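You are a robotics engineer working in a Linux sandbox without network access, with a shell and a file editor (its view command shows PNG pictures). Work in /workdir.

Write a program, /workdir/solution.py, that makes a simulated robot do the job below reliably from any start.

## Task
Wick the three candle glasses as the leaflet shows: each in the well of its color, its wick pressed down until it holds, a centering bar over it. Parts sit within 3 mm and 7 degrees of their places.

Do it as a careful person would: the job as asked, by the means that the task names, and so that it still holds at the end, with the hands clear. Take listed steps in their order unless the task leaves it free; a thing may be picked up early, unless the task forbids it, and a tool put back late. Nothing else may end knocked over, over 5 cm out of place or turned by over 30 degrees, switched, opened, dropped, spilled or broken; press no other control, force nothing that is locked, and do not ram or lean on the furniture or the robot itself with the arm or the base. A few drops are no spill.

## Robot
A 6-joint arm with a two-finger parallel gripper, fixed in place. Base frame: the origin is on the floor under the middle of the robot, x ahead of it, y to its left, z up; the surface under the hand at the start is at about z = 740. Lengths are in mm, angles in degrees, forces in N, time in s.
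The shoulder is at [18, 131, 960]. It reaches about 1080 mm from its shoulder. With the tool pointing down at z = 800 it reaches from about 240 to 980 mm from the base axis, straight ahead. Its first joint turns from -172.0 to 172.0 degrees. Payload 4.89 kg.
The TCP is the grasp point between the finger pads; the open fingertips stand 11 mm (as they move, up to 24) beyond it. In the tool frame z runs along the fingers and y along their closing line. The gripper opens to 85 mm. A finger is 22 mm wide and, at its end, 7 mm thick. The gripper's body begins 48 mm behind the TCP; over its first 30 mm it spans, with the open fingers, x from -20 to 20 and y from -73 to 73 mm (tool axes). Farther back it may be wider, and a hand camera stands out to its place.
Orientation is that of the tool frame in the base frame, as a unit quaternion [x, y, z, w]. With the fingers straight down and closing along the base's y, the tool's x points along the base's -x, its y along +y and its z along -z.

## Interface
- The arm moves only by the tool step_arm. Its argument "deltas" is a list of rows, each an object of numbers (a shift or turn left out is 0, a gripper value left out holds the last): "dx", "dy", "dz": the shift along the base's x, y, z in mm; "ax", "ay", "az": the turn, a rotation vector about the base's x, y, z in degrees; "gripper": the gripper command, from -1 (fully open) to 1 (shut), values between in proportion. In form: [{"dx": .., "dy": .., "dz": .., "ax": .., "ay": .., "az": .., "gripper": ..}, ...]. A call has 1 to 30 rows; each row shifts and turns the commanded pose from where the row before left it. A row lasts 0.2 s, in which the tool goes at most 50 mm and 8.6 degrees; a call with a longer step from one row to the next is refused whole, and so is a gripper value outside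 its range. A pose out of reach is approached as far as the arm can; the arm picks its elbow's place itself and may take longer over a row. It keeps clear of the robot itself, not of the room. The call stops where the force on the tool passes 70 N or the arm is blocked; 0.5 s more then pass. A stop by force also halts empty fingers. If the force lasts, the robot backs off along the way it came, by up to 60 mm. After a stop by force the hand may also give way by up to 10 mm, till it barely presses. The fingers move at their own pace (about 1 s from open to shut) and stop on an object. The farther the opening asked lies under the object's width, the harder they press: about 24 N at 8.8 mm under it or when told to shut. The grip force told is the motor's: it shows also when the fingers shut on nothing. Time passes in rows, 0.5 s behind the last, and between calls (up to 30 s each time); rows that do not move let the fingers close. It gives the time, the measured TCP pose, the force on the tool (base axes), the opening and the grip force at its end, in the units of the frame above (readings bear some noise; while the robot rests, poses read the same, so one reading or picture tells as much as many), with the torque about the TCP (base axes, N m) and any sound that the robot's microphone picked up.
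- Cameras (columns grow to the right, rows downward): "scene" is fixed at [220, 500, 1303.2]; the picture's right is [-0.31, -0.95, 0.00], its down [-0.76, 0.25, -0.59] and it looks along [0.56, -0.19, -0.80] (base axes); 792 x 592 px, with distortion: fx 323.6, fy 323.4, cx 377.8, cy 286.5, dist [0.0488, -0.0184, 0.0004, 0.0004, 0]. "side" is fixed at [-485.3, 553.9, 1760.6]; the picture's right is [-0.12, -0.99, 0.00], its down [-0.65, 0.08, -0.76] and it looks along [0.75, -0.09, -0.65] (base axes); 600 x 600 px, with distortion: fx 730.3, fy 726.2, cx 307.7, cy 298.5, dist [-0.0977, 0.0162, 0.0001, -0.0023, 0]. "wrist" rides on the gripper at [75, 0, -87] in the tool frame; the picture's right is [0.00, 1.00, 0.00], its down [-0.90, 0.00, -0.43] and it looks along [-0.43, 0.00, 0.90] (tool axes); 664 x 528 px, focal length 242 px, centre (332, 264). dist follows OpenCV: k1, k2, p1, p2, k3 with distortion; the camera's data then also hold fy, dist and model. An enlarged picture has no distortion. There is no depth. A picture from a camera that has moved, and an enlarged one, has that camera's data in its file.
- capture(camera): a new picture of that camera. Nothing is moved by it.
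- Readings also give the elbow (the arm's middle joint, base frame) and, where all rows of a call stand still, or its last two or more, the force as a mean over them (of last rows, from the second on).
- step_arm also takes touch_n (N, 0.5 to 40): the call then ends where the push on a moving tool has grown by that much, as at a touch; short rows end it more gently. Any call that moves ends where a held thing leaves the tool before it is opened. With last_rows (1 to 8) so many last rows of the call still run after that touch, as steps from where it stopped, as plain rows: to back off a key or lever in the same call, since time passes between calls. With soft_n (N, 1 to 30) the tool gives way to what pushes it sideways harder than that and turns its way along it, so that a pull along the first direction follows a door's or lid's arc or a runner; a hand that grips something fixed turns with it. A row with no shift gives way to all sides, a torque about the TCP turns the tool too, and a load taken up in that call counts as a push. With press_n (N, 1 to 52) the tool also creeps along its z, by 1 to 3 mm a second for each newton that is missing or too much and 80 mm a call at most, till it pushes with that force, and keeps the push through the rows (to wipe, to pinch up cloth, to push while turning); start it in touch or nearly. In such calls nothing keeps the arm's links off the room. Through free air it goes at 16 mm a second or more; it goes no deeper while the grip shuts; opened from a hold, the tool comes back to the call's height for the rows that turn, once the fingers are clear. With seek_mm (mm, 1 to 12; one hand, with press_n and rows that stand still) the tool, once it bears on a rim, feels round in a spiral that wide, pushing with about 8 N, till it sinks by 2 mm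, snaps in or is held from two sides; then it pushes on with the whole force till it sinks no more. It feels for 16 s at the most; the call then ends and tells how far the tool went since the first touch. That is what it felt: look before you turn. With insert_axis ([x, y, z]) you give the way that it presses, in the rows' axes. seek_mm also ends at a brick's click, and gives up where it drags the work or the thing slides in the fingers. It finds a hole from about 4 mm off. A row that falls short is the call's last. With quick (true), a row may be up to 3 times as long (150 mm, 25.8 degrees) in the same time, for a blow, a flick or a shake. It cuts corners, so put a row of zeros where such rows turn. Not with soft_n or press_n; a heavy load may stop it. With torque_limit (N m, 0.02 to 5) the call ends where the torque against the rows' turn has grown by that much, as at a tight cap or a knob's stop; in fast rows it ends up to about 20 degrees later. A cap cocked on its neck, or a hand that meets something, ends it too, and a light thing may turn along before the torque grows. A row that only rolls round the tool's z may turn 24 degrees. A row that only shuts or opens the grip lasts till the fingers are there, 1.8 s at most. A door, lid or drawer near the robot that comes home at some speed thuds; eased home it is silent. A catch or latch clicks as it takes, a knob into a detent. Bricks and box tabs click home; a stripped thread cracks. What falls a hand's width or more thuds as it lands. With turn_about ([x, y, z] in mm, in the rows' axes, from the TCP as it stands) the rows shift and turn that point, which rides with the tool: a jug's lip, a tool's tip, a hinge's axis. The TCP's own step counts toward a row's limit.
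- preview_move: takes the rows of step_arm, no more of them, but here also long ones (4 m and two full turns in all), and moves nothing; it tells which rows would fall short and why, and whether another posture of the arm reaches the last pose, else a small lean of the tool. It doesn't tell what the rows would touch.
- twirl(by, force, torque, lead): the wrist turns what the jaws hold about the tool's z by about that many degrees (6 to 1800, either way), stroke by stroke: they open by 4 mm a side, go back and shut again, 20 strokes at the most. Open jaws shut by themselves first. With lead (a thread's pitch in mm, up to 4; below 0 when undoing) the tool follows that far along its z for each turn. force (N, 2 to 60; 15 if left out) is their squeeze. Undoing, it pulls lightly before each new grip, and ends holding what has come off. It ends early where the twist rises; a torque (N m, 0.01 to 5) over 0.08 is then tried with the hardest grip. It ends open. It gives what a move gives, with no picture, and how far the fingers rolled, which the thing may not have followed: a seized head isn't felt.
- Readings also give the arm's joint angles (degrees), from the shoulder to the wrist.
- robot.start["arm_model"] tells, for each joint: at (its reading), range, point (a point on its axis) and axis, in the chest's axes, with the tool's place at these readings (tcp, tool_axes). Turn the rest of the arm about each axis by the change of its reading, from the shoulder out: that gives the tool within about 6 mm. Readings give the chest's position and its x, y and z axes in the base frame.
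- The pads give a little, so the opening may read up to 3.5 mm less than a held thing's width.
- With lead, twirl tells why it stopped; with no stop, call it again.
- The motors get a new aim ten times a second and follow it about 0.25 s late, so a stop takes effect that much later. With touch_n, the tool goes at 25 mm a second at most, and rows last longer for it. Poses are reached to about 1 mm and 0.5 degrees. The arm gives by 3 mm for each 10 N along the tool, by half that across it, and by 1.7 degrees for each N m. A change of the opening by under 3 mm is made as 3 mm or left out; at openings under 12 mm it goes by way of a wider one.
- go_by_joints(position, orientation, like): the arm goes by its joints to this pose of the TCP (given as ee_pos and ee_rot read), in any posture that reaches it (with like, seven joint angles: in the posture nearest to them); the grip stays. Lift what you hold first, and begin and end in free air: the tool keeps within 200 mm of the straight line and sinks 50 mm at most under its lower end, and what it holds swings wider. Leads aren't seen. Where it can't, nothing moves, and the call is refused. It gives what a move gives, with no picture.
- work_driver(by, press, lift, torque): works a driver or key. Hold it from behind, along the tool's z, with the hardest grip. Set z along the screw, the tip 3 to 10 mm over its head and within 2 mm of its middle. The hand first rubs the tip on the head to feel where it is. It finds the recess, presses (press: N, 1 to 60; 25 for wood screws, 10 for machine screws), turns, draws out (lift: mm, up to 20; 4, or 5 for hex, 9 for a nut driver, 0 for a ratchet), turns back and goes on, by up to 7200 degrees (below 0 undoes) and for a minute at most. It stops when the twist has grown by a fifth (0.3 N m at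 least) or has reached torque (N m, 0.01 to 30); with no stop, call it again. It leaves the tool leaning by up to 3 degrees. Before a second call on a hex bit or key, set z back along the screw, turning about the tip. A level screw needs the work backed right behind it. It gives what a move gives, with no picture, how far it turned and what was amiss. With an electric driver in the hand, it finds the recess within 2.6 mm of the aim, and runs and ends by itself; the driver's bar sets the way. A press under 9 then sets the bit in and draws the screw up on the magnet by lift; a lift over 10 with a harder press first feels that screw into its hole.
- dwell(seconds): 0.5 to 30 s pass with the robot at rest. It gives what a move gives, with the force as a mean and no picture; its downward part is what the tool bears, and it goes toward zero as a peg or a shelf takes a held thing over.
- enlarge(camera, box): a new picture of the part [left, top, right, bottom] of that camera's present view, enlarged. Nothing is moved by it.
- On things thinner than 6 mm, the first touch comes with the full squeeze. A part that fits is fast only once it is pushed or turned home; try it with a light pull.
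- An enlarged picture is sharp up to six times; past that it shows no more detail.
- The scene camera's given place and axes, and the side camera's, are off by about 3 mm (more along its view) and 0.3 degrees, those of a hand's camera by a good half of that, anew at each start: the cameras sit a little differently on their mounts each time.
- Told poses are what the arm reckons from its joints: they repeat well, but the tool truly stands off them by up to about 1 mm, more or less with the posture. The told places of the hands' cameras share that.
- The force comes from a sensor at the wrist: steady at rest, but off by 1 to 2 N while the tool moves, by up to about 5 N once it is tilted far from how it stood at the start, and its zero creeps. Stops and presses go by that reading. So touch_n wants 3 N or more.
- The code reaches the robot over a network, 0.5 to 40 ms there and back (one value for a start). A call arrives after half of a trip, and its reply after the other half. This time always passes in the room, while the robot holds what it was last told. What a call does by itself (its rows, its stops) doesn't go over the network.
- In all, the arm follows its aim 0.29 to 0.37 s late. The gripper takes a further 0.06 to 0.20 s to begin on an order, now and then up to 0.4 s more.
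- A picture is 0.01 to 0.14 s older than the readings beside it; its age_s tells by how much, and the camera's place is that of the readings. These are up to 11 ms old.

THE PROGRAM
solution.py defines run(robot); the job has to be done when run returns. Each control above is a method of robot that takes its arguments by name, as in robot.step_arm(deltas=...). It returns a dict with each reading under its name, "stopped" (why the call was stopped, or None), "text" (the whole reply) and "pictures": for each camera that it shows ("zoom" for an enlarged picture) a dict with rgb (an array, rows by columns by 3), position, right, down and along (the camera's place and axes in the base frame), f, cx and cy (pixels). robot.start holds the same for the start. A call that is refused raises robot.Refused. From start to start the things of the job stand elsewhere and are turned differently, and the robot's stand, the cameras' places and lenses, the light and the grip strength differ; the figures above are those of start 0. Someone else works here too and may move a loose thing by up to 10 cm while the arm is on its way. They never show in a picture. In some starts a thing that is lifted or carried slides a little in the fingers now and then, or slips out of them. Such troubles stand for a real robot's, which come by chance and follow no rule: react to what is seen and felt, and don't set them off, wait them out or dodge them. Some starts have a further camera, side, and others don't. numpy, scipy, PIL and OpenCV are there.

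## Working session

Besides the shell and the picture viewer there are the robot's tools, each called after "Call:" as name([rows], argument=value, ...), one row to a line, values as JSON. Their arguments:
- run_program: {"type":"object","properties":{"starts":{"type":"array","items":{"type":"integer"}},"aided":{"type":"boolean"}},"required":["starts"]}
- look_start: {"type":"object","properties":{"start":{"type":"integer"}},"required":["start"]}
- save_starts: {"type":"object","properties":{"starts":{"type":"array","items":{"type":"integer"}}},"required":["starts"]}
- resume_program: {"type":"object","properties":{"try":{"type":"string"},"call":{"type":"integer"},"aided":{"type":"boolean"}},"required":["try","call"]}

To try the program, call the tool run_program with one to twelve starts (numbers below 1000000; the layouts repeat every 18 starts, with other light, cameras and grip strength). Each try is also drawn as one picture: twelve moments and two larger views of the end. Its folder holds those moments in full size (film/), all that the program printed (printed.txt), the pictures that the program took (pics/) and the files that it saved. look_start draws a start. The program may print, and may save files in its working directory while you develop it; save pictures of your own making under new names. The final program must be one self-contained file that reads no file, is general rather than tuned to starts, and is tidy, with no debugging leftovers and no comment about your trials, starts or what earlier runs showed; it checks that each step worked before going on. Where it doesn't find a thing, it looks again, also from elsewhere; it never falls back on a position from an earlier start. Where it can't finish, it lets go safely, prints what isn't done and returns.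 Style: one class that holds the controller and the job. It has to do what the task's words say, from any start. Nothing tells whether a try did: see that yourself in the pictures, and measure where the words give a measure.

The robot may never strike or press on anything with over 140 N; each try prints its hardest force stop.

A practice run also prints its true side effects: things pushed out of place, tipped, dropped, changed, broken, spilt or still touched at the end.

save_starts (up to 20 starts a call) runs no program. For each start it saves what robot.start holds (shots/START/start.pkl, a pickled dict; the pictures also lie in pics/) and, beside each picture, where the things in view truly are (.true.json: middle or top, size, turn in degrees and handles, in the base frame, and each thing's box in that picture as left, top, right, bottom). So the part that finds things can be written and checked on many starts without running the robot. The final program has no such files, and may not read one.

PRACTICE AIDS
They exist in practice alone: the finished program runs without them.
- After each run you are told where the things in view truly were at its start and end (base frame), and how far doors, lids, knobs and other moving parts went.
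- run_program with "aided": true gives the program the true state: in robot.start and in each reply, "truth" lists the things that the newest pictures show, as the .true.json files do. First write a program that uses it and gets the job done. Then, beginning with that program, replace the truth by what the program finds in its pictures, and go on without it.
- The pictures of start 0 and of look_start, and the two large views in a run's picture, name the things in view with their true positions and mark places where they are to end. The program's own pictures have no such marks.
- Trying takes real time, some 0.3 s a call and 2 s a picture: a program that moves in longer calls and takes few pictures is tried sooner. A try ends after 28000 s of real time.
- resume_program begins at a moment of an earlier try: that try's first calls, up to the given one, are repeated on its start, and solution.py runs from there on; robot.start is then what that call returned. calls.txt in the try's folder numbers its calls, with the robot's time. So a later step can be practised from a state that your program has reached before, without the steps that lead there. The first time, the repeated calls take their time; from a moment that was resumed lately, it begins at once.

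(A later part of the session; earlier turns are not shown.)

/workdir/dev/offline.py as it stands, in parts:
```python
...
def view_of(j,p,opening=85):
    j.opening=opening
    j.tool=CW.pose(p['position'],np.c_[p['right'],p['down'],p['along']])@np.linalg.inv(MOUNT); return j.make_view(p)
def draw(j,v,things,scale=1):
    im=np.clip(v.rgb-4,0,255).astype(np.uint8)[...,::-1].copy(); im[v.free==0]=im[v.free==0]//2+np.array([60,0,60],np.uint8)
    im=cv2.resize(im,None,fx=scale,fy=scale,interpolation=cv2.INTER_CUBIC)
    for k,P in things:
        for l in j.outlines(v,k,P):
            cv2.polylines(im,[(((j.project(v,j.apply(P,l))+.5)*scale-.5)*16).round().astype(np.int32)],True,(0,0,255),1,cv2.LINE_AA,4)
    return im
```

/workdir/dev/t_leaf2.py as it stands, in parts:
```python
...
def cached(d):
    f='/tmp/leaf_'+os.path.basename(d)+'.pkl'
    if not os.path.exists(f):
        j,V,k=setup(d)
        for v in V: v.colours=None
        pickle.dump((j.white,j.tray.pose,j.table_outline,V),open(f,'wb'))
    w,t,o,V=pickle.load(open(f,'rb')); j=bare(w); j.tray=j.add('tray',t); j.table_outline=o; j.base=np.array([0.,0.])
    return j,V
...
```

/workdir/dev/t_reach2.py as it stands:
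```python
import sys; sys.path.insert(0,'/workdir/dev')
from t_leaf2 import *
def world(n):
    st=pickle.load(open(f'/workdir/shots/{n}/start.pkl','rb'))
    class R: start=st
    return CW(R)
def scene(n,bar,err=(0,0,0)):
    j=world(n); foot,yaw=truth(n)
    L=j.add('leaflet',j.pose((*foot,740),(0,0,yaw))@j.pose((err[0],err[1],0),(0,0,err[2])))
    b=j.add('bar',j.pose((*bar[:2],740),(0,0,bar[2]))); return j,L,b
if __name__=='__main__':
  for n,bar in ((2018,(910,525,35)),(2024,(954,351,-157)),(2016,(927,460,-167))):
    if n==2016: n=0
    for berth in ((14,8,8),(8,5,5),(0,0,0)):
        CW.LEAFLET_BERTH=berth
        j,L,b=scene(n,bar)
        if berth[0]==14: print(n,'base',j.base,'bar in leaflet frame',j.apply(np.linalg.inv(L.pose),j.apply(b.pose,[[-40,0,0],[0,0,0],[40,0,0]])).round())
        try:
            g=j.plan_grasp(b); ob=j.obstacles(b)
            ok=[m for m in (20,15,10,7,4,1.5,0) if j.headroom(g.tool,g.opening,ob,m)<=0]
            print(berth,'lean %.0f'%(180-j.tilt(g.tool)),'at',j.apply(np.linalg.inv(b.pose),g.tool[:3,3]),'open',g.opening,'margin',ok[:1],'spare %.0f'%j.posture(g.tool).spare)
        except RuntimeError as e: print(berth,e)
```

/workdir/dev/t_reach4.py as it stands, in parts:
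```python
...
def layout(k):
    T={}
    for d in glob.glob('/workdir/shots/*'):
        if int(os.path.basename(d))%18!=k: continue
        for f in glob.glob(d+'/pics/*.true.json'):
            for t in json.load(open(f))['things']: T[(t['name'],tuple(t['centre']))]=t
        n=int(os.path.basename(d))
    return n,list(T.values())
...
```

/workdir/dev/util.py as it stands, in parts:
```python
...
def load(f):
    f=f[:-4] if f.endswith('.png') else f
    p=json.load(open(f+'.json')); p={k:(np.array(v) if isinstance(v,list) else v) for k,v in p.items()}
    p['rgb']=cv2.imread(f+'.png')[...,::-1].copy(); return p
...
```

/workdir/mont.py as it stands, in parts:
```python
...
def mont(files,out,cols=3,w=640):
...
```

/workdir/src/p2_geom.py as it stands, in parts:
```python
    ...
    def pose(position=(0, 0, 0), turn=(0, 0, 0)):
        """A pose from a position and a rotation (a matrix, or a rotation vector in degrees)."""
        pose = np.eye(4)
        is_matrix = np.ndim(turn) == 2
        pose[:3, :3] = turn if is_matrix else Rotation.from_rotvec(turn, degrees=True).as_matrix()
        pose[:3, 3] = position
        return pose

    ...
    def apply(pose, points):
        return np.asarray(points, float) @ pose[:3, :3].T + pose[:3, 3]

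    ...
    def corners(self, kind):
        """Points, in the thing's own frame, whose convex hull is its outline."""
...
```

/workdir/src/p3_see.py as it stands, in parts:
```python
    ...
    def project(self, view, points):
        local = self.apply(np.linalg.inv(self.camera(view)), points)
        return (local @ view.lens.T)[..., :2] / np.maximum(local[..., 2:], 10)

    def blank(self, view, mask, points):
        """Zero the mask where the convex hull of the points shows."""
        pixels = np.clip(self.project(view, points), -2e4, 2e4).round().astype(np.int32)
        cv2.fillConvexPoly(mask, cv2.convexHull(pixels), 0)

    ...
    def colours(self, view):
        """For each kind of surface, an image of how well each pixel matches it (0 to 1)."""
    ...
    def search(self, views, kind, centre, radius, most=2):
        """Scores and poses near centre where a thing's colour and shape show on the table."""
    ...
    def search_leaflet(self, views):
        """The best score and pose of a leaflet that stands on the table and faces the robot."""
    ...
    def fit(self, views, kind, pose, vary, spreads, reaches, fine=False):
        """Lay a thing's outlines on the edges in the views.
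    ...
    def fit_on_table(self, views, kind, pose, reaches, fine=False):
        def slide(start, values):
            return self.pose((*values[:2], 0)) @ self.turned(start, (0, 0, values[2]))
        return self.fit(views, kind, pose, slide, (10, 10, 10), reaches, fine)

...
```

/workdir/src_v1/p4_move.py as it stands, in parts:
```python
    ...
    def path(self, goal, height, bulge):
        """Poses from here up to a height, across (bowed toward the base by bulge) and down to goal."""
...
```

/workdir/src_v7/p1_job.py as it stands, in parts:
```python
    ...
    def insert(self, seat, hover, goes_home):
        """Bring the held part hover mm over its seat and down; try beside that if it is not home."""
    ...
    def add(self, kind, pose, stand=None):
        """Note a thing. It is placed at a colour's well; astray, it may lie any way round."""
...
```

View /workdir/m_043.png

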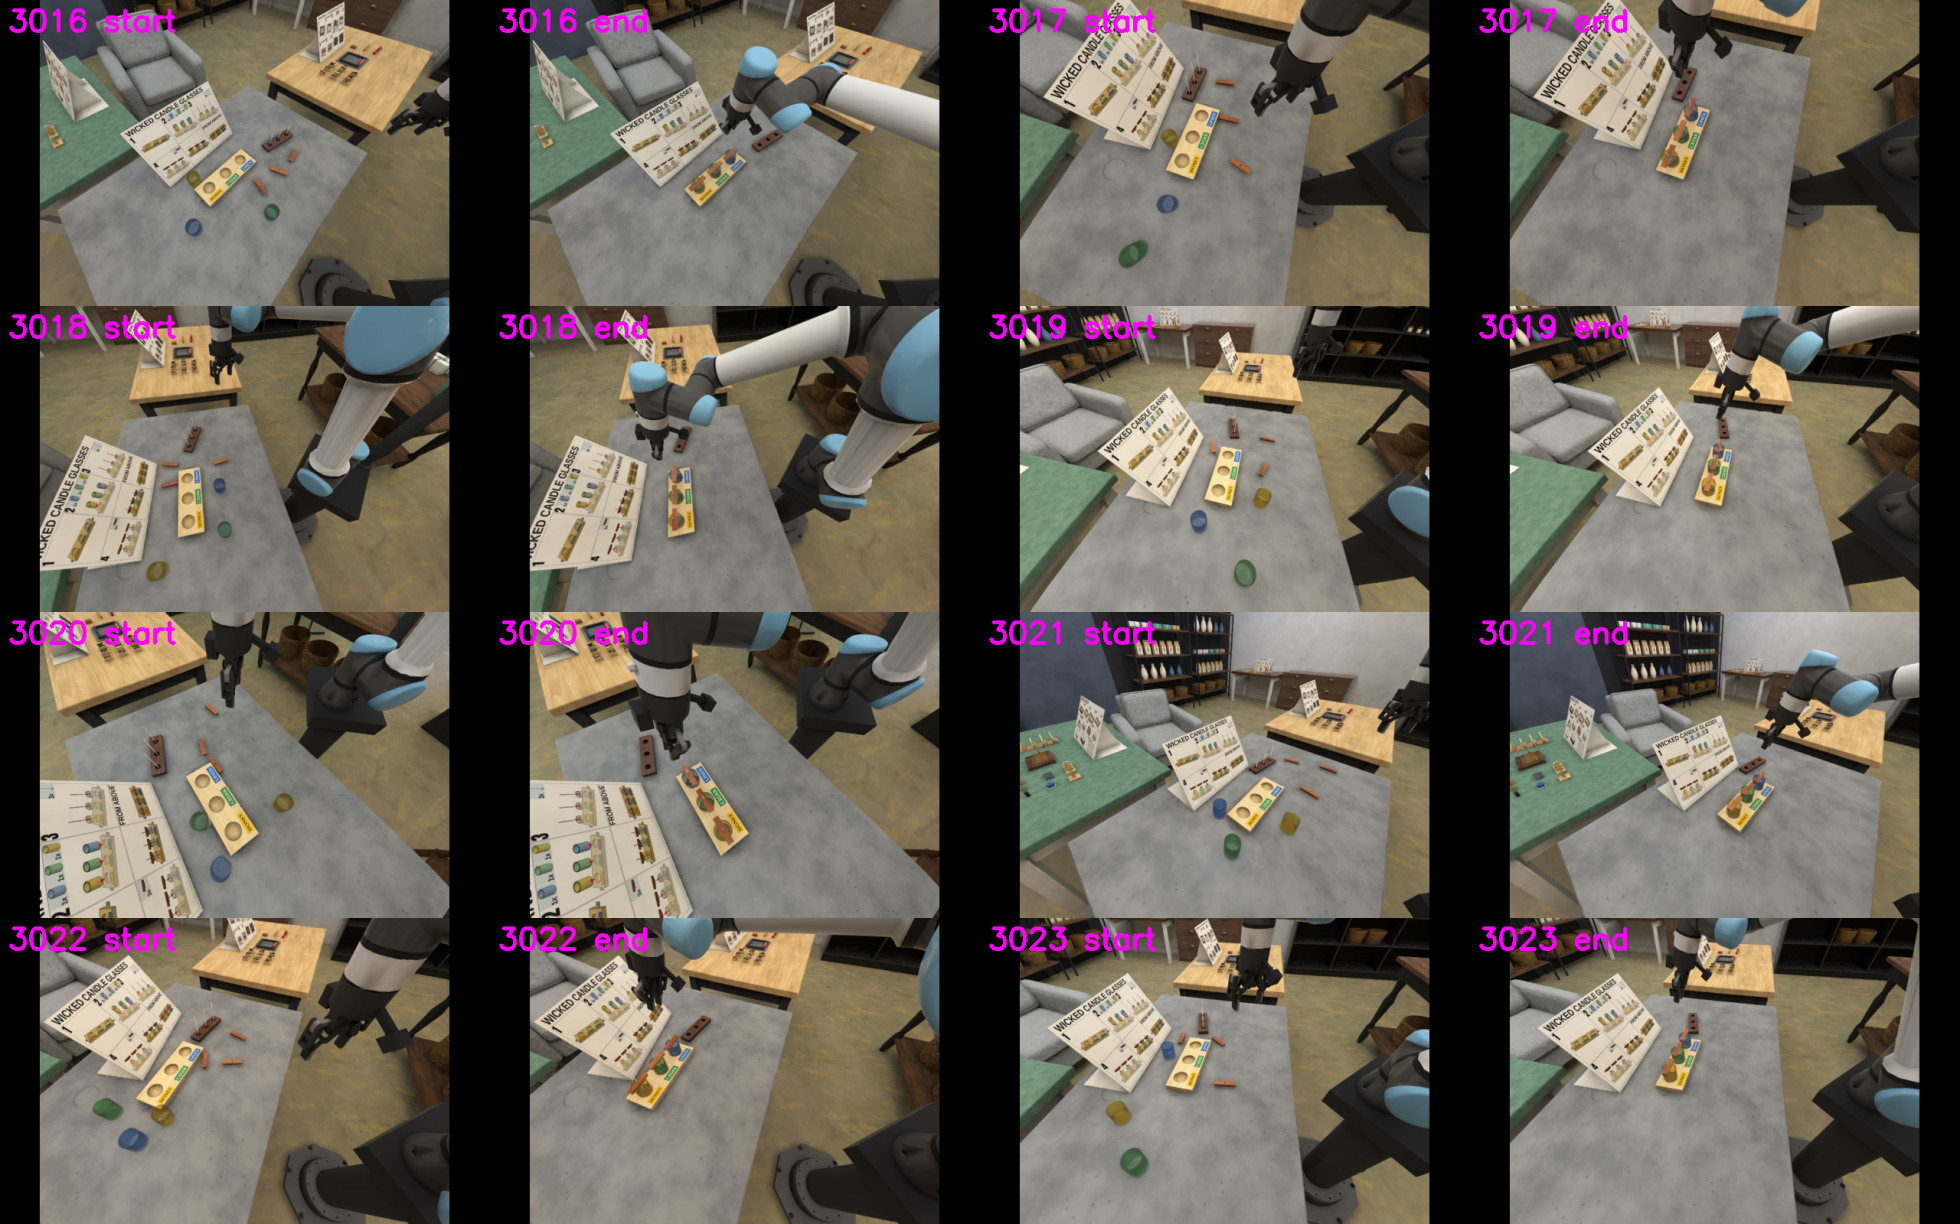

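View /workdir/runs/043_start3016/film.png

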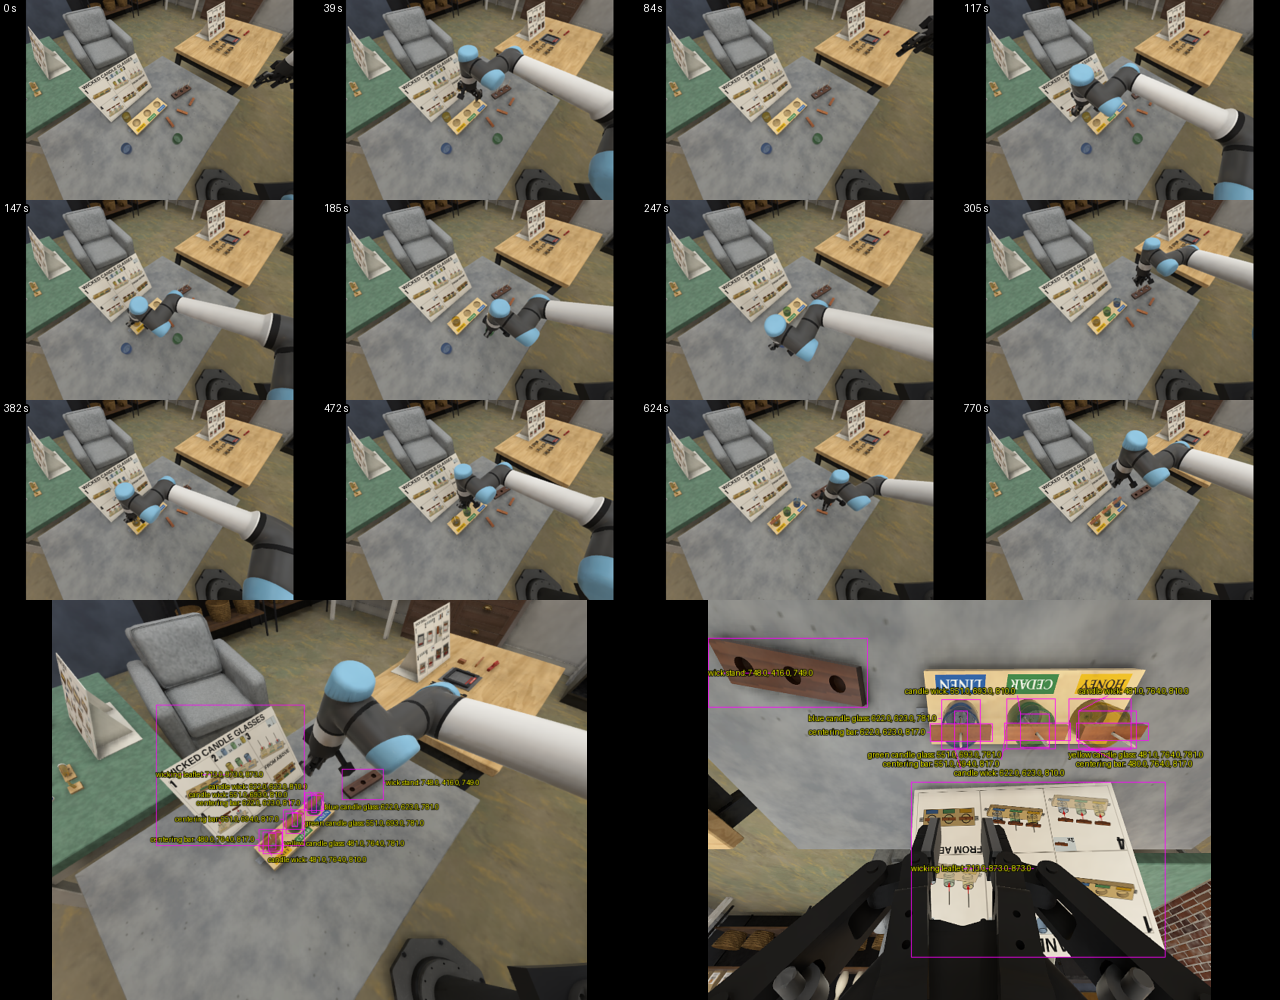

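View /workdir/m_042.png

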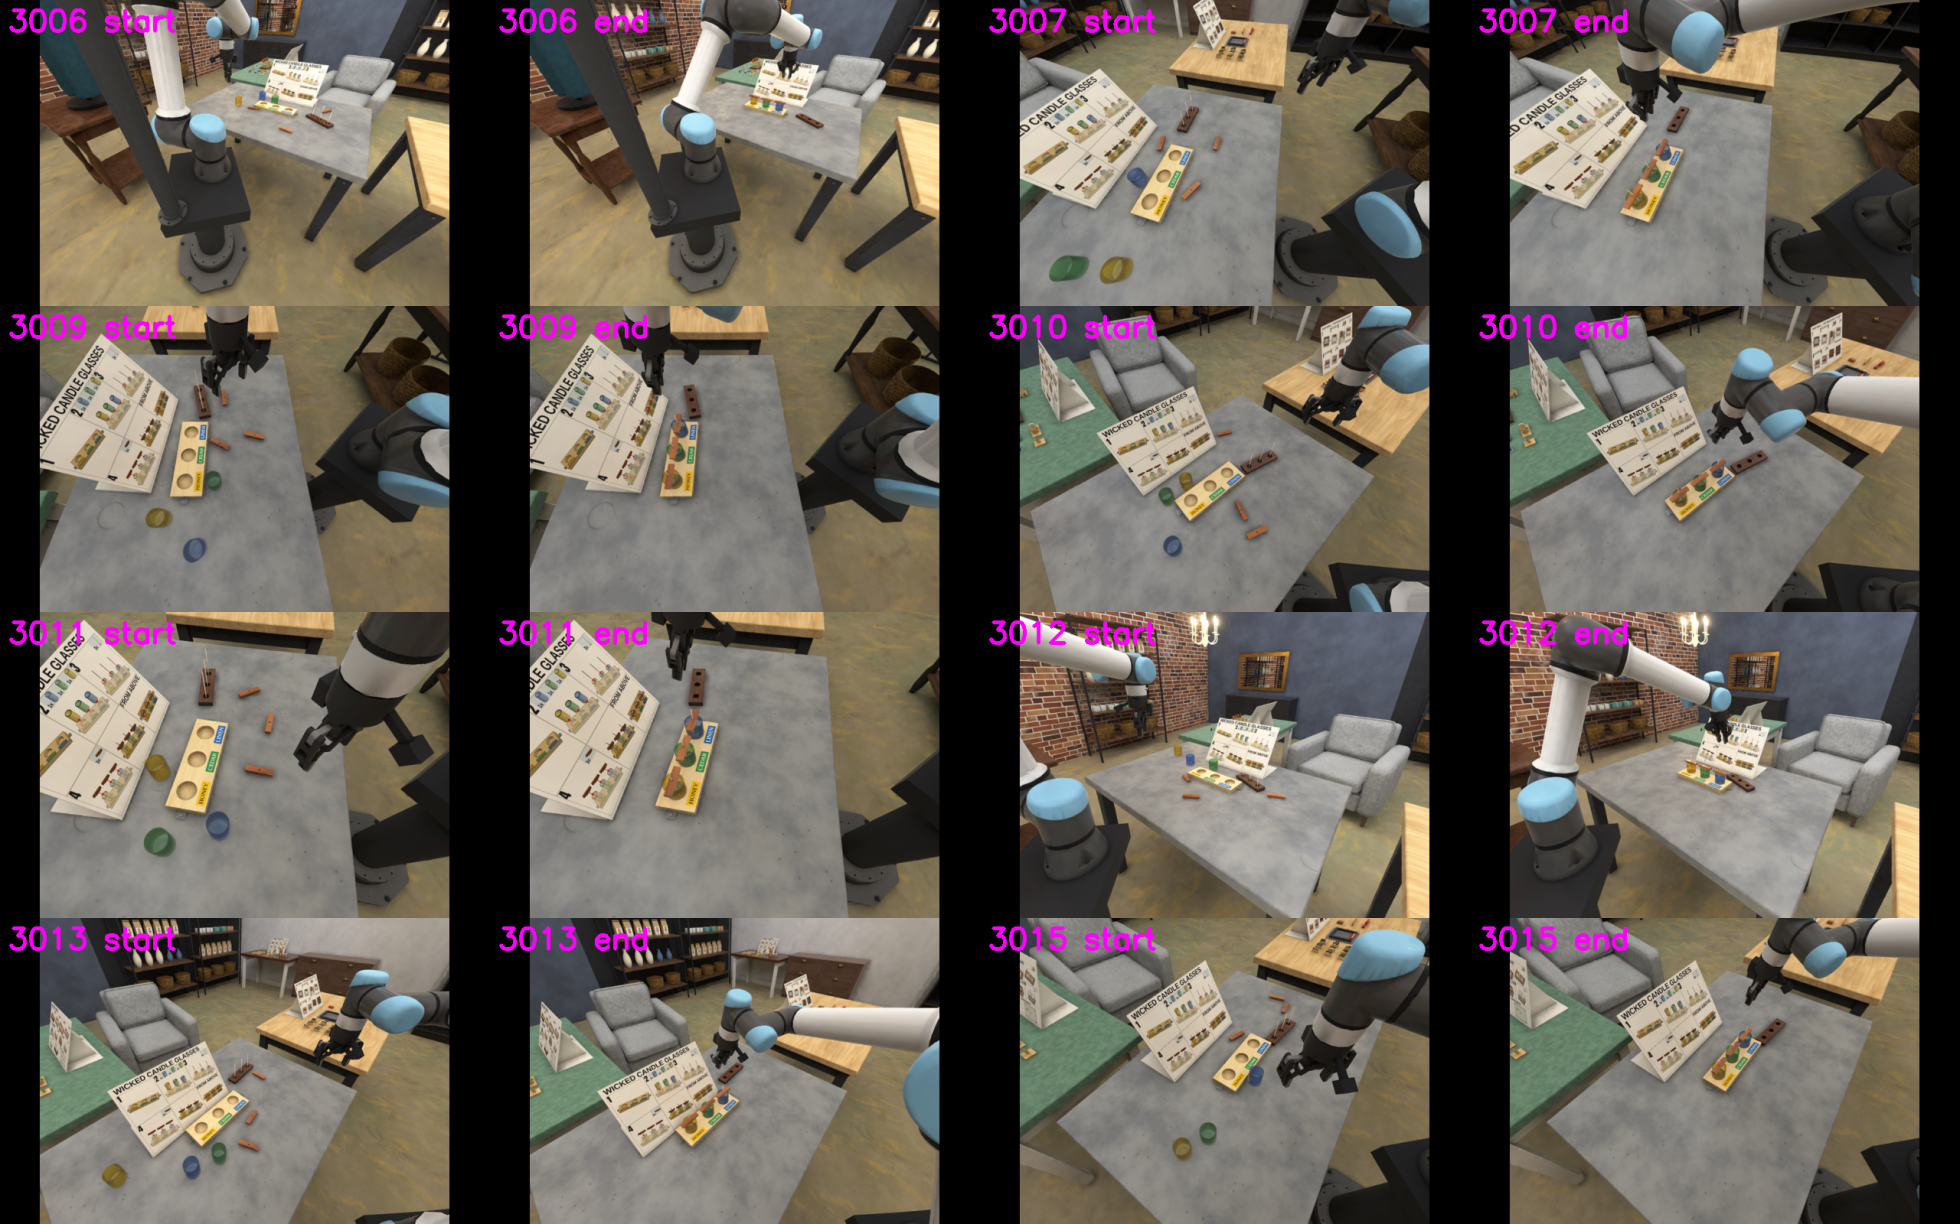

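```bash
cd /workdir && python3 -c "
import cv2; a=cv2.imread('m_041.png'); cv2.imwrite('m_041s.png',cv2.resize(a,None,fx=.75,fy=.75,interpolation=cv2.INTER_AREA))"; head -n 90 runs/043_start3016/calls.txt | grep -v step_arm | tr '\n' ';'; echo; ls runs | awk -F'start' '$2%18==10{print}' | while read d; do echo "$d: $(grep -v '^ ' runs/$d/printed.txt | tr '\n' '|' | cut -c1-200) $(grep -c 'not found' runs/$d/log.txt 2>/dev/null)"; done
```

```text
3 4.0 s capture;5 8.2 s capture;7 10.6 s capture;9 13.1 s capture;11 27.3 s enlarge;13 32.4 s enlarge;14 32.4 s capture;16 35.5 s enlarge;18 38.6 s enlarge;19 38.7 s capture;21 44.3 s enlarge;24 58.3 s capture;26 60.8 s capture;28 63.3 s capture;30 71.0 s capture;32 73.3 s capture;34 75.5 s capture;36 83.9 s capture;38 87.4 s capture;40 90.8 s capture;42 99.5 s capture;44 102.2 s capture;46 104.9 s capture;50 118.0 s capture;52 121.0 s enlarge;63 135.9 s enlarge;65 139.3 s enlarge;67 142.6 s enlarge;69 145.4 s enlarge;80 161.1 s enlarge;82 165.5 s capture;84 168.7 s enlarge;
013_start10: cpu 143 Stopped: the yellow glass could not be put in place. Not done: yellow glass, green glass, blue glass, yellow wick, green wick, blue wick, yellow bar, | 4
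014_start10: cpu 50 All three glasses are wicked.| 0
021_start100: cpu 141 All three glasses are wicked.| 0
031_start262: cpu 174 All three glasses are wicked.| 0
033_start406: cpu 146 All three glasses are wicked.| 0
038_start2026: All three glasses are wicked.| 
043_start3016: yellow glass: it was not found|All three glasses are wicked.| 
```

View /workdir/m_041s.png

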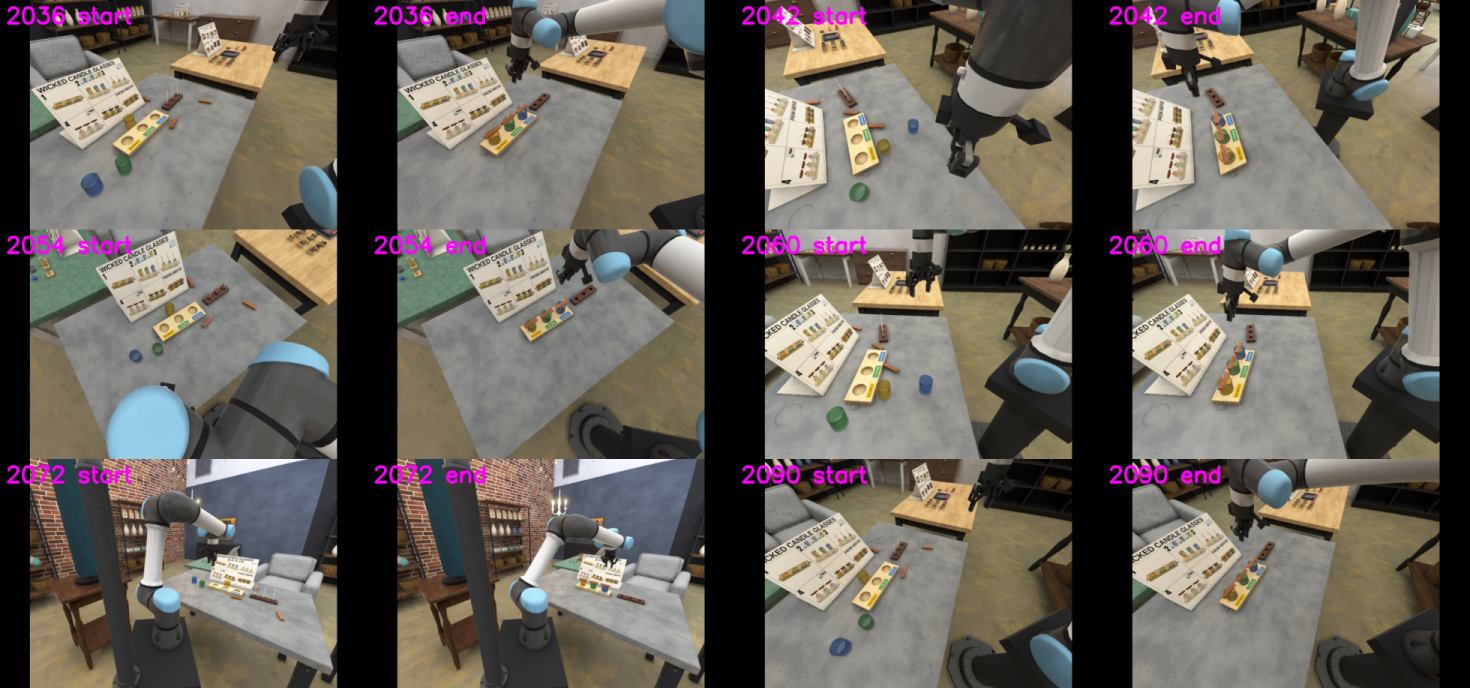

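```bash
cd /workdir && cat > dev/t_miss.py <<'E'
import sys; sys.path.insert(0,'/workdir/dev')
from t_leaf2 import *
def prep(d):
    j,V=cached(d); sc,P=j.search_leaflet(V); j.add('leaflet',P); return j,V
def views(j,d,ns): return [view_of(j,load('%s/pics/%03d_wrist.png'%(d,n))) for n in ns]
if __name__=='__main__':
    d='/workdir/runs/043_start3016'; j,V=prep(d); ims=[]
    T=j.pose((516,832,740))
    for ns in ((5,7,9),(5,7,9,14,19),(24,26,28),(30,32,34),(36,38,40),(42,44,46),(50,)):
        W=views(j,d,ns); S=j.search(W,'yellow',j.tray.pose,600,3)
        F=[j.fit_on_table(W,'yellow',p,(10,6,3,2)) for _,p in S]
        print(ns,' '.join('score %.2f at %s -> share %.2f at %s'%(s[0],s[1][:2,3].round(),f[1],f[0][:2,3].round()) for s,f in zip(S,F)),'| from truth: share %.2f'%j.fit_on_table(W,'yellow',T,(3,2))[1], [round(j.fit_on_table([v],'yellow',T,(3,2))[1],2) for v in W])
    for v in views(j,d,(7,9,14,19,32,34)):
        u=j.project(v,np.array([[516,832,773.]]))[0].astype(int); im=draw(j,v,[])
        c=cv2.cvtColor((j.colours(v)['yellow']*255).astype(np.uint8),cv2.COLOR_GRAY2BGR)
        for a in (im,c):
            a=cv2.copyMakeBorder(a,60,60,60,60,0); ims.append(cv2.resize(a[max(u[1],0):max(u[1],0)+120,max(u[0],0):max(u[0],0)+120],(360,360),interpolation=cv2.INTER_CUBIC))
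    mont(ims,'/workdir/m.png',4,360)
E
rm -f m.png; python3 dev/t_miss.py
```

```text
Traceback (most recent call last):
  File "/workdir/dev/t_miss.py", line 10, in <module>
    W=views(j,d,ns); S=j.search(W,'yellow',j.tray.pose,600,3)
  File "/workdir/dev/t_miss.py", line 5, in views
    def views(j,d,ns): return [view_of(j,load('%s/pics/%03d_wrist.png'%(d,n))) for n in ns]
                                         ~~~~^^^^^^^^^^^^^^^^^^^^^^^^^^^^^^^^
  File "/workdir/dev/util.py", line 5, in load
    p=json.load(open(f+'.json')); p={k:(np.array(v) if isinstance(v,list) else v) for k,v in p.items()}
                ~~~~^^^^^^^^^^^
FileNotFoundError: [Errno 2] No such file or directory: '/workdir/runs/043_start3016/pics/005_wrist.json'
```

View /workdir/m.png

```text
The path /workdir/m.png does not exist. Please provide a valid path.
```

```bash
cd /workdir && ls runs/043_start3016/pics/*.png | xargs -n1 basename | head -32 | tr '\n' ' '; echo; sed -i "s/%(d,n))) for n in ns/%(d,n+1))) for n in ns/" dev/t_miss.py; python3 dev/t_miss.py
```

```text
000_scene.png 000_side.png 000_wrist.png 003_wrist.png 006_wrist.png 008_wrist.png 010_wrist.png 013_zoom.png 016_zoom.png 017_wrist.png 019_zoom.png 022_zoom.png 023_wrist.png 026_zoom.png 030_wrist.png 033_wrist.png 035_wrist.png 038_wrist.png 040_wrist.png 042_wrist.png 045_wrist.png 047_wrist.png 050_wrist.png 053_wrist.png 055_wrist.png 058_wrist.png 063_wrist.png 065_zoom.png 078_zoom.png 081_zoom.png 083_zoom.png 085_zoom.png 
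(5, 7, 9) score 0.52 at [518. 839.] -> share 0.26 at [520. 844.] | from truth: share 0.64 [np.float64(0.29), np.float64(0.71), np.float64(0.74)]xargs: basename: terminated by signal 13
Traceback (most recent call last):
  File "/workdir/dev/t_miss.py", line 10, in <module>
    W=views(j,d,ns); S=j.search(W,'yellow',j.tray.pose,600,3)
  File "/workdir/dev/t_miss.py", line 5, in views
    def views(j,d,ns): return [view_of(j,load('%s/pics/%03d_wrist.png'%(d,n+1))) for n in ns]
                                         ~~~~^^^^^^^^^^^^^^^^^^^^^^^^^^^^^^^^^^
  File "/workdir/dev/util.py", line 5, in load
    p=json.load(open(f+'.json')); p={k:(np.array(v) if isinstance(v,list) else v) for k,v in p.items()}
                ~~~~^^^^^^^^^^^
FileNotFoundError: [Errno 2] No such file or directory: '/workdir/runs/043_start3016/pics/015_wrist.json'
```

```bash
cd /workdir && sed -i "s/%(d,n+1))) for n in ns/%(d,n))) for n in ns/; s/for ns in ((5,7,9).*/for ns in ((6,8,10),(6,8,10,17,23),(30,33,35),(38,40,42),(45,47,50),(53,55,58),(63,)):/; s/(7,9,14,19,32,34)/(6,8,10,17,23,40)/" dev/t_miss.py; python3 dev/t_miss.py
```

```text
(6, 8, 10) score 0.52 at [518. 839.] -> share 0.26 at [520. 844.] | from truth: share 0.64 [np.float64(0.29), np.float64(0.71), np.float64(0.74)]
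(6, 8, 10, 17, 23) score 0.54 at [515. 833.] -> share 0.32 at [517. 831.] | from truth: share 0.55 [np.float64(0.29), np.float64(0.71), np.float64(0.74), np.float64(0.83), np.float64(0.89)]
(30, 33, 35) score 0.52 at [518. 839.] -> share 0.68 at [516. 836.] | from truth: share 0.35 [np.float64(0.73), np.float64(0.79), np.float64(0.7)]
(38, 40, 42) score 0.54 at [518. 839.] -> share 0.35 at [519. 841.] | from truth: share 0.82 [np.float64(0.44), np.float64(0.79), np.float64(0.86)]
(45, 47, 50) score 0.56 at [518. 836.] -> share 0.30 at [521. 840.] | from truth: share 0.70 [0.0, np.float64(0.42), np.float64(0.8)]
(53, 55, 58) score 0.52 at [518. 839.] -> share 0.62 at [517. 836.] | from truth: share 0.63 [np.float64(0.78), np.float64(0.42), np.float64(0.78)]
(63,) score 0.65 at [518. 839.] -> share 0.48 at [517. 837.] | from truth: share 0.76 [np.float64(0.76)]
```

View /workdir/m.png

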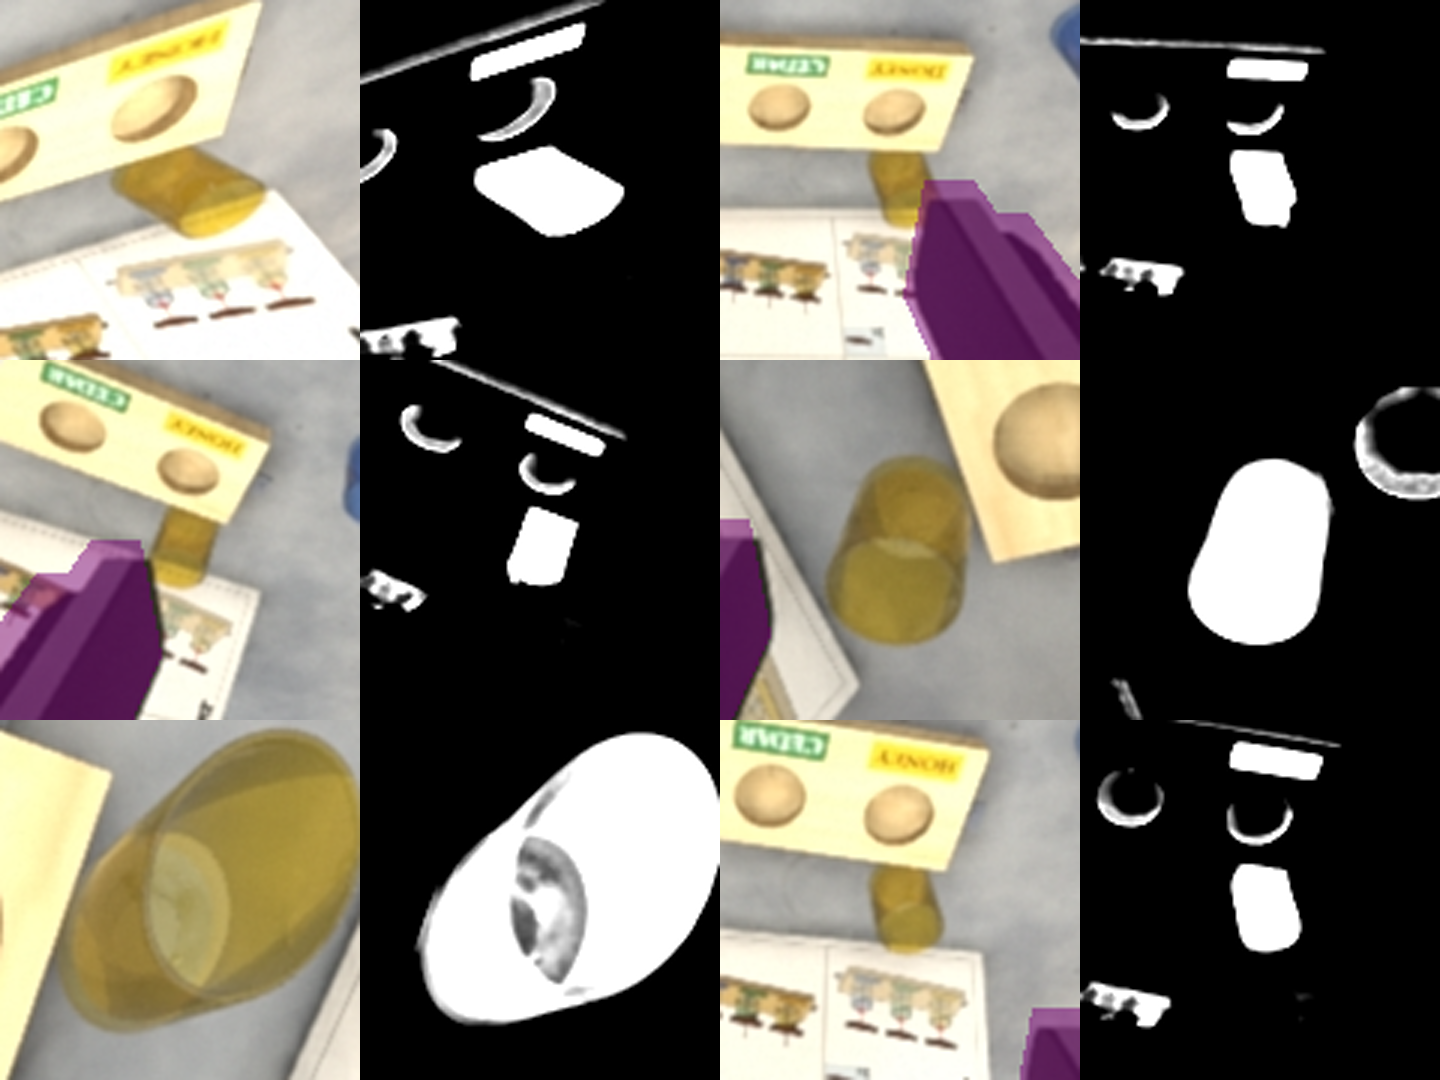

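```bash
cd /workdir && cat > dev/t_miss2.py <<'E'
import sys,os; sys.path.insert(0,'/workdir/dev')
os.environ['OMP_NUM_THREADS']='1'; os.environ['OPENBLAS_NUM_THREADS']='1'
from t_leaf2 import *
from t_reach4 import layout
from multiprocessing import Pool
import copy
cv2.setNumThreads(1)
def masked(j,v):
    w=copy.copy(v); w.free=v.free.copy(); j.blank(w,w.free,j.apply(j.tray.pose,j.corners('tray'))); return w
def one(d):
    n=int(d.split('start')[1]); j,V=cached(d); sc,P=j.search_leaflet(V); j.add('leaflet',P)
    fs=[f for f in sorted(glob.glob(d+'/pics/*.png'),key=lambda f:int(f.split('/')[-1].split('_')[0])) if 'scene' not in f and 'side' not in f]
    k=[i for i,f in enumerate(fs) if 'zoom' in f][0]
    cal=fs[k:k+7]; close=[view_of(j,load(f)) for f in cal if 'zoom' in f]; wide=[view_of(j,load(f)) for f in cal if 'wrist' in f]
    T=layout(n%18)[1]; W=[t for t in T if t['name']=='candle wick']
    tr={kind:[np.array(t['centre'][:2]) for t in T if kind in t['name']] for kind in ('yellow','green','blue','bar')}
    tr['stand']=[np.mean([w['centre'][:2] for w in W],0)]
    out=[]
    def ev(tag,views):
        M=[masked(j,v) for v in views]
        for kind in ('stand','yellow','green','blue','bar'):
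            for s,p in j.search(views,kind,j.tray.pose,600,5 if kind=='bar' else 3):
                e0=min(np.linalg.norm(p[:2,3]-t) for t in tr[kind]); r=[]
                for vs in (views,M):
                    q,sh=j.fit_on_table(vs,kind,p,(10,6,3,2)); r+=[sh,min(np.linalg.norm(q[:2,3]-t) for t in tr[kind])]
                out.append((n,tag,kind,float(s),e0,*r))
    ev('first',V)
    def vary(start,values):
        j.mount=j.pose(values[4:7],values[7:]); return start@j.pose(values[:3],(0,0,values[3]))
    pose,share=j.fit(close,'tray',j.tray.pose,vary,(10,10,3,10,3,3,5,.3,.3,.3),(8,5,3,1.5,1,1)); j.tray.pose,j.table=pose,pose[2,3]
    ev('five',V+wide); ev('three',V)
    return out
if __name__=='__main__':
    ds=[d for r in sys.argv[1:] for d in sorted(glob.glob('/workdir/runs/'+r+'*'))]
    with Pool(2) as p: R=sum(p.map(one,ds,1),[])
    pickle.dump(R,open('/tmp/miss.pkl','wb'))
E
cat > dev/t_miss3.py <<'E'
import pickle,numpy as np
R=pickle.load(open('/tmp/miss.pkl','rb'))
for tag in ('first','five','three'):
  for kind in ('stand','glass','bar'):
    r=[x for x in R if x[1]==tag and (x[2]==kind or kind=='glass' and x[2] in('yellow','green','blue'))]
    t=np.array([x[5:] for x in r if x[4]<25]); f=np.array([x[5:] for x in r if x[4]>=25]).reshape(-1,4)
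    print('%-5s %-5s true n=%3d  rejected %2d -> %2d  min share %.2f -> %.2f  max err %.1f -> %.1f | false n=%d accepted %d -> %d'%(tag,kind,len(t),(t[:,0]<=.4).sum(),(t[:,2]<=.4).sum(),t[:,0].min(),t[:,2].min(),t[:,1].max(),t[:,3].max(),len(f),(f[:,0]>.4).sum(),(f[:,2]>.4).sum()))
for x in R:
    if x[1]!='first' and (x[4]<25 and min(x[5],x[7])<.5 or x[4]>=25 and max(x[5],x[7])>.35): print(x[0],'L',x[0]%18,x[1],x[2],'score %.2f off %.0f | plain %.2f err %.1f | masked %.2f err %.1f'%x[3:])
E
(timeout 560 python3 dev/t_miss2.py 041 042 043 && python3 dev/t_miss3.py) 2>&1 | tail -60
```

```text
2072 L 2 five stand score 0.83 off 7 | plain 0.44 err 4.3 | masked 0.44 err 4.3
2072 L 2 five bar score 0.31 off 41 | plain 0.24 err 46.3 | masked 0.36 err 40.8
2072 L 2 three stand score 0.88 off 3 | plain 0.39 err 6.1 | masked 0.39 err 6.1
2072 L 2 three yellow score 0.52 off 4 | plain 0.80 err 2.7 | masked 0.45 err 3.6
2072 L 2 three bar score 0.31 off 41 | plain 0.30 err 46.5 | masked 0.42 err 40.7
2090 L 2 five stand score 0.84 off 6 | plain 0.47 err 2.8 | masked 0.47 err 2.8
2090 L 2 five bar score 0.30 off 38 | plain 0.30 err 46.0 | masked 0.40 err 41.5
2090 L 2 three stand score 0.90 off 4 | plain 0.45 err 8.0 | masked 0.45 err 8.0
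2090 L 2 three green score 0.69 off 1 | plain 0.50 err 2.0 | masked 0.50 err 2.0
2090 L 2 three bar score 0.31 off 37 | plain 0.34 err 46.0 | masked 0.45 err 41.4
3006 L 0 five stand score 0.88 off 13 | plain 0.45 err 13.0 | masked 0.45 err 13.0
3006 L 0 five green score 0.59 off 5 | plain 0.45 err 1.6 | masked 0.49 err 1.7
3006 L 0 five bar score 0.33 off 28 | plain 0.18 err 28.2 | masked 0.48 err 41.2
3006 L 0 three stand score 0.89 off 13 | plain 0.40 err 14.3 | masked 0.40 err 14.3
3007 L 1 five yellow score 0.67 off 2 | plain 0.45 err 2.6 | masked 0.45 err 2.6
3007 L 1 three stand score 0.85 off 5 | plain 0.42 err 8.5 | masked 0.42 err 8.5
3009 L 3 three stand score 0.54 off 92 | plain 0.20 err 97.0 | masked 0.40 err 95.6
3009 L 3 three green score 0.72 off 1 | plain 0.46 err 1.6 | masked 0.66 err 1.7
3010 L 4 five yellow score 0.61 off 1 | plain 0.33 err 0.9 | masked 0.36 err 0.9
3010 L 4 three stand score 0.57 off 108 | plain 0.25 err 104.4 | masked 0.51 err 111.5
3010 L 4 three yellow score 0.59 off 2 | plain 0.36 err 2.5 | masked 0.52 err 1.5
3011 L 5 five stand score 0.85 off 10 | plain 0.40 err 10.1 | masked 0.40 err 10.1
3011 L 5 three stand score 0.89 off 12 | plain 0.48 err 11.8 | masked 0.48 err 11.8
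3011 L 5 three blue score 0.70 off 2 | plain 0.49 err 2.0 | masked 0.48 err 2.0
3012 L 6 five stand score 0.83 off 5 | plain 0.39 err 7.3 | masked 0.40 err 7.3
3012 L 6 five bar score 0.32 off 30 | plain 0.22 err 36.3 | masked 0.49 err 45.2
3012 L 6 three stand score 0.84 off 7 | plain 0.50 err 5.4 | masked 0.50 err 5.4
3012 L 6 three bar score 0.32 off 43 | plain 0.20 err 49.1 | masked 0.54 err 43.7
3013 L 7 five stand score 0.88 off 13 | plain 0.50 err 12.6 | masked 0.50 err 12.6
3015 L 9 five stand score 0.70 off 72 | plain 0.29 err 70.5 | masked 0.45 err 79.5
3015 L 9 five yellow score 0.66 off 3 | plain 0.39 err 3.0 | masked 0.39 err 3.0
3015 L 9 three stand score 0.85 off 14 | plain 0.43 err 15.0 | masked 0.53 err 15.6
3016 L 10 five stand score 0.84 off 14 | plain 0.50 err 13.3 | masked 0.50 err 13.3
3016 L 10 five yellow score 0.56 off 2 | plain 0.37 err 0.1 | masked 0.23 err 1.2
3016 L 10 three yellow score 0.53 off 2 | plain 0.22 err 7.1 | masked 0.98 err 1.2
3016 L 10 three green score 0.74 off 1 | plain 0.44 err 0.4 | masked 0.44 err 0.4
3017 L 11 five green score 0.67 off 6 | plain 0.44 err 6.1 | masked 0.44 err 6.1
3017 L 11 three yellow score 0.54 off 2 | plain 0.38 err 2.7 | masked 0.94 err 1.3
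3017 L 11 three blue score 0.67 off 4 | plain 0.43 err 5.6 | masked 0.43 err 5.6
3018 L 12 five yellow score 0.67 off 2 | plain 0.42 err 2.9 | masked 0.42 err 2.9
3018 L 12 three stand score 0.87 off 7 | plain 0.47 err 6.5 | masked 0.47 err 6.5
3019 L 13 five yellow score 0.74 off 2 | plain 0.49 err 1.9 | masked 0.49 err 1.9
3019 L 13 five bar score 0.31 off 43 | plain 0.22 err 47.3 | masked 0.44 err 44.3
3019 L 13 three bar score 0.31 off 41 | plain 0.27 err 40.4 | masked 0.55 err 43.4
3020 L 14 five stand score 0.85 off 6 | plain 0.47 err 9.1 | masked 0.47 err 9.1
3020 L 14 five yellow score 0.73 off 2 | plain 0.47 err 0.5 | masked 0.47 err 0.5
3020 L 14 three stand score 0.88 off 6 | plain 0.47 err 8.7 | masked 0.47 err 8.7
3021 L 15 five stand score 0.85 off 4 | plain 0.43 err 8.2 | masked 0.43 err 8.2
3021 L 15 three stand score 0.87 off 5 | plain 0.41 err 9.0 | masked 0.41 err 9.0
3022 L 16 five stand score 0.85 off 9 | plain 0.43 err 8.3 | masked 0.43 err 8.3
3022 L 16 five yellow score 0.69 off 2 | plain 0.28 err 1.3 | masked 0.36 err 1.5
3022 L 16 five green score 0.66 off 1 | plain 0.39 err 0.5 | masked 0.39 err 0.5
3022 L 16 five blue score 0.63 off 2 | plain 0.44 err 1.8 | masked 0.44 err 1.8
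3022 L 16 five bar score 0.33 off 28 | plain 0.22 err 27.9 | masked 0.44 err 42.0
3022 L 16 three stand score 0.90 off 9 | plain 0.43 err 11.7 | masked 0.43 err 11.7
3022 L 16 three yellow score 0.67 off 2 | plain 0.80 err 1.1 | masked 0.47 err 1.8
3022 L 16 three green score 0.65 off 1 | plain 0.24 err 1.8 | masked 0.24 err 1.8
3022 L 16 three blue score 0.65 off 2 | plain 0.44 err 0.6 | masked 0.44 err 0.6
3023 L 17 five yellow score 0.64 off 4 | plain 0.50 err 4.5 | masked 0.50 err 4.5
3023 L 17 three blue score 0.60 off 2 | plain 0.43 err 2.0 | masked 0.42 err 2.0
```

```bash
cd /workdir && python3 dev/t_miss3.py | head -9; python3 - <<'E'
import pickle,collections
R=pickle.load(open('/tmp/miss.pkl','rb'))
for n in sorted({x[0] for x in R}):
    out=[]
    for kind in ('stand','yellow','green','blue','bar'):
        acc={tag:sum(1 for x in R if x[0]==n and x[1]==tag and x[2]==kind and x[4]<25 and x[5]>.4) for tag in ('first','five')}
        cand=sum(1 for x in R if x[0]==n and x[1]=='five' and x[2]==kind and x[4]<25)
        need=3 if kind=='bar' else 1
        if max(acc.values())<need: out.append((kind,acc,'colour candidates',cand))
    if out: print(n,'L',n%18,out)
E
grep -n "def locate" -A24 src/p1_job.py; grep -n "def update" -A24 src/p1_job.py
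```

```text
first stand true n= 22  rejected  2 ->  2  min share 0.37 -> 0.37  max err 16.3 -> 16.3 | false n=9 accepted 0 -> 2
first glass true n= 66  rejected  8 ->  4  min share 0.26 -> 0.32  max err 12.6 -> 11.3 | false n=0 accepted 0 -> 0
first bar   true n= 67  rejected  2 ->  2  min share 0.24 -> 0.24  max err 10.1 -> 10.1 | false n=8 accepted 0 -> 3
five  stand true n= 22  rejected  1 ->  1  min share 0.39 -> 0.40  max err 16.5 -> 16.5 | false n=7 accepted 0 -> 1
five  glass true n= 66  rejected  5 ->  5  min share 0.28 -> 0.23  max err 6.1 -> 6.1 | false n=2 accepted 0 -> 0
five  bar   true n= 66  rejected  0 ->  0  min share 0.60 -> 0.60  max err 3.7 -> 3.7 | false n=9 accepted 0 -> 6
three stand true n= 22  rejected  3 ->  3  min share 0.38 -> 0.38  max err 16.3 -> 16.3 | false n=9 accepted 0 -> 1
three glass true n= 66  rejected  5 ->  2  min share 0.22 -> 0.24  max err 7.1 -> 5.6 | false n=0 accepted 0 -> 0
three bar   true n= 66  rejected  0 ->  0  min share 0.53 -> 0.52  max err 5.2 -> 3.7 | false n=7 accepted 0 -> 6
3010 L 4 [('yellow', {'first': 0, 'five': 0}, 'colour candidates', 1)]
3016 L 10 [('yellow', {'first': 0, 'five': 0}, 'colour candidates', 1)]
3022 L 16 [('green', {'first': 0, 'five': 0}, 'colour candidates', 1)]
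333:    def locate(self, kind):
334-        """A loose part of this kind, just seen from close by. One that is astray comes first."""
335-        for turn, spread, radius in ((0, 26, 540), (70, 16, 680), (-70, 40, 600), (140, 30, 520)):
336-            views = []
337-            loose = [thing for thing in self.all_of(kind) if not thing.placed]
338-            if loose:
339-                first = min(loose, key=lambda t: (not t.astray, self.distance(t.pose, self.tray.pose)))
340-                pose = first.pose
341-                yaw = self.heading(pose[:2, 3] - self.base) + turn
342-                self.travel(self.viewpoint(pose[:3, 3], 300, yaw), self.FULL_OPENING)
343-                views.append(self.capture())
344-                shown = self.update(views, pose, 180)
345-                if first.astray:
346-                    if self.recover(first, yaw - turn / 2):
347-                        return first
348-                else:
349-                    loose = [thing for thing in self.all_of(kind)
350-                             if any((thing.stand or thing) is other for other in shown)]
351-                    if loose:
352-                        return min(loose, key=lambda thing: self.distance(thing.pose, pose))
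353-            self.update(views + self.survey(self.tray.pose, spread, radius), self.tray.pose, 600)
354-        raise RuntimeError("it was not found")
355-
356-    def recover(self, thing, yaw):
357-        """Look for a part from three sides, widely and then closely. True if it was found."""
307:    def update(self, views, centre, radius):
308-        """Bring the loose things near centre up to date. Gives those that the views show."""
309-        shown = []
310-        for kind in ("stand", *self.HUES, "bar"):
311-            known = [thing for thing in self.all_of(kind) if not thing.placed]
312-            count = (len(self.WELL_X) if kind == "bar" else 1) - len(self.all_of(kind)) + len(known)
313-            if not count:
314-                continue
315-            found = []
316-            for score, pose in self.search(views, kind, centre, radius, count + 2):
317-                pose, share = self.fit_on_table(views, kind, pose, (10, 6, 3, 2))
318-                if share > 0.4:
319-                    found.append((score * share, pose))
320-            found = [pose for _, pose in sorted(found, key=lambda item: -item[0])[:count]]
321-            found.sort(key=lambda pose: min((self.distance(pose, t.pose) for t in known), default=0))
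322-            for pose in found:
323-                old = min(known, key=lambda thing: self.distance(pose, thing.pose), default=None)
324-                room = len(self.all_of(kind)) < (len(self.WELL_X) if kind == "bar" else 1)
325-                if old is None or (room and self.distance(pose, old.pose) > 20):
326-                    shown.append(self.add(kind, pose))
327-                elif len(views) > 1 or self.distance(pose, old.pose) < 150:
328-                    self.shift(old, pose)
329-                    known = [thing for thing in known if thing is not old]
330-                    shown.append(old)
331-        return shown
```

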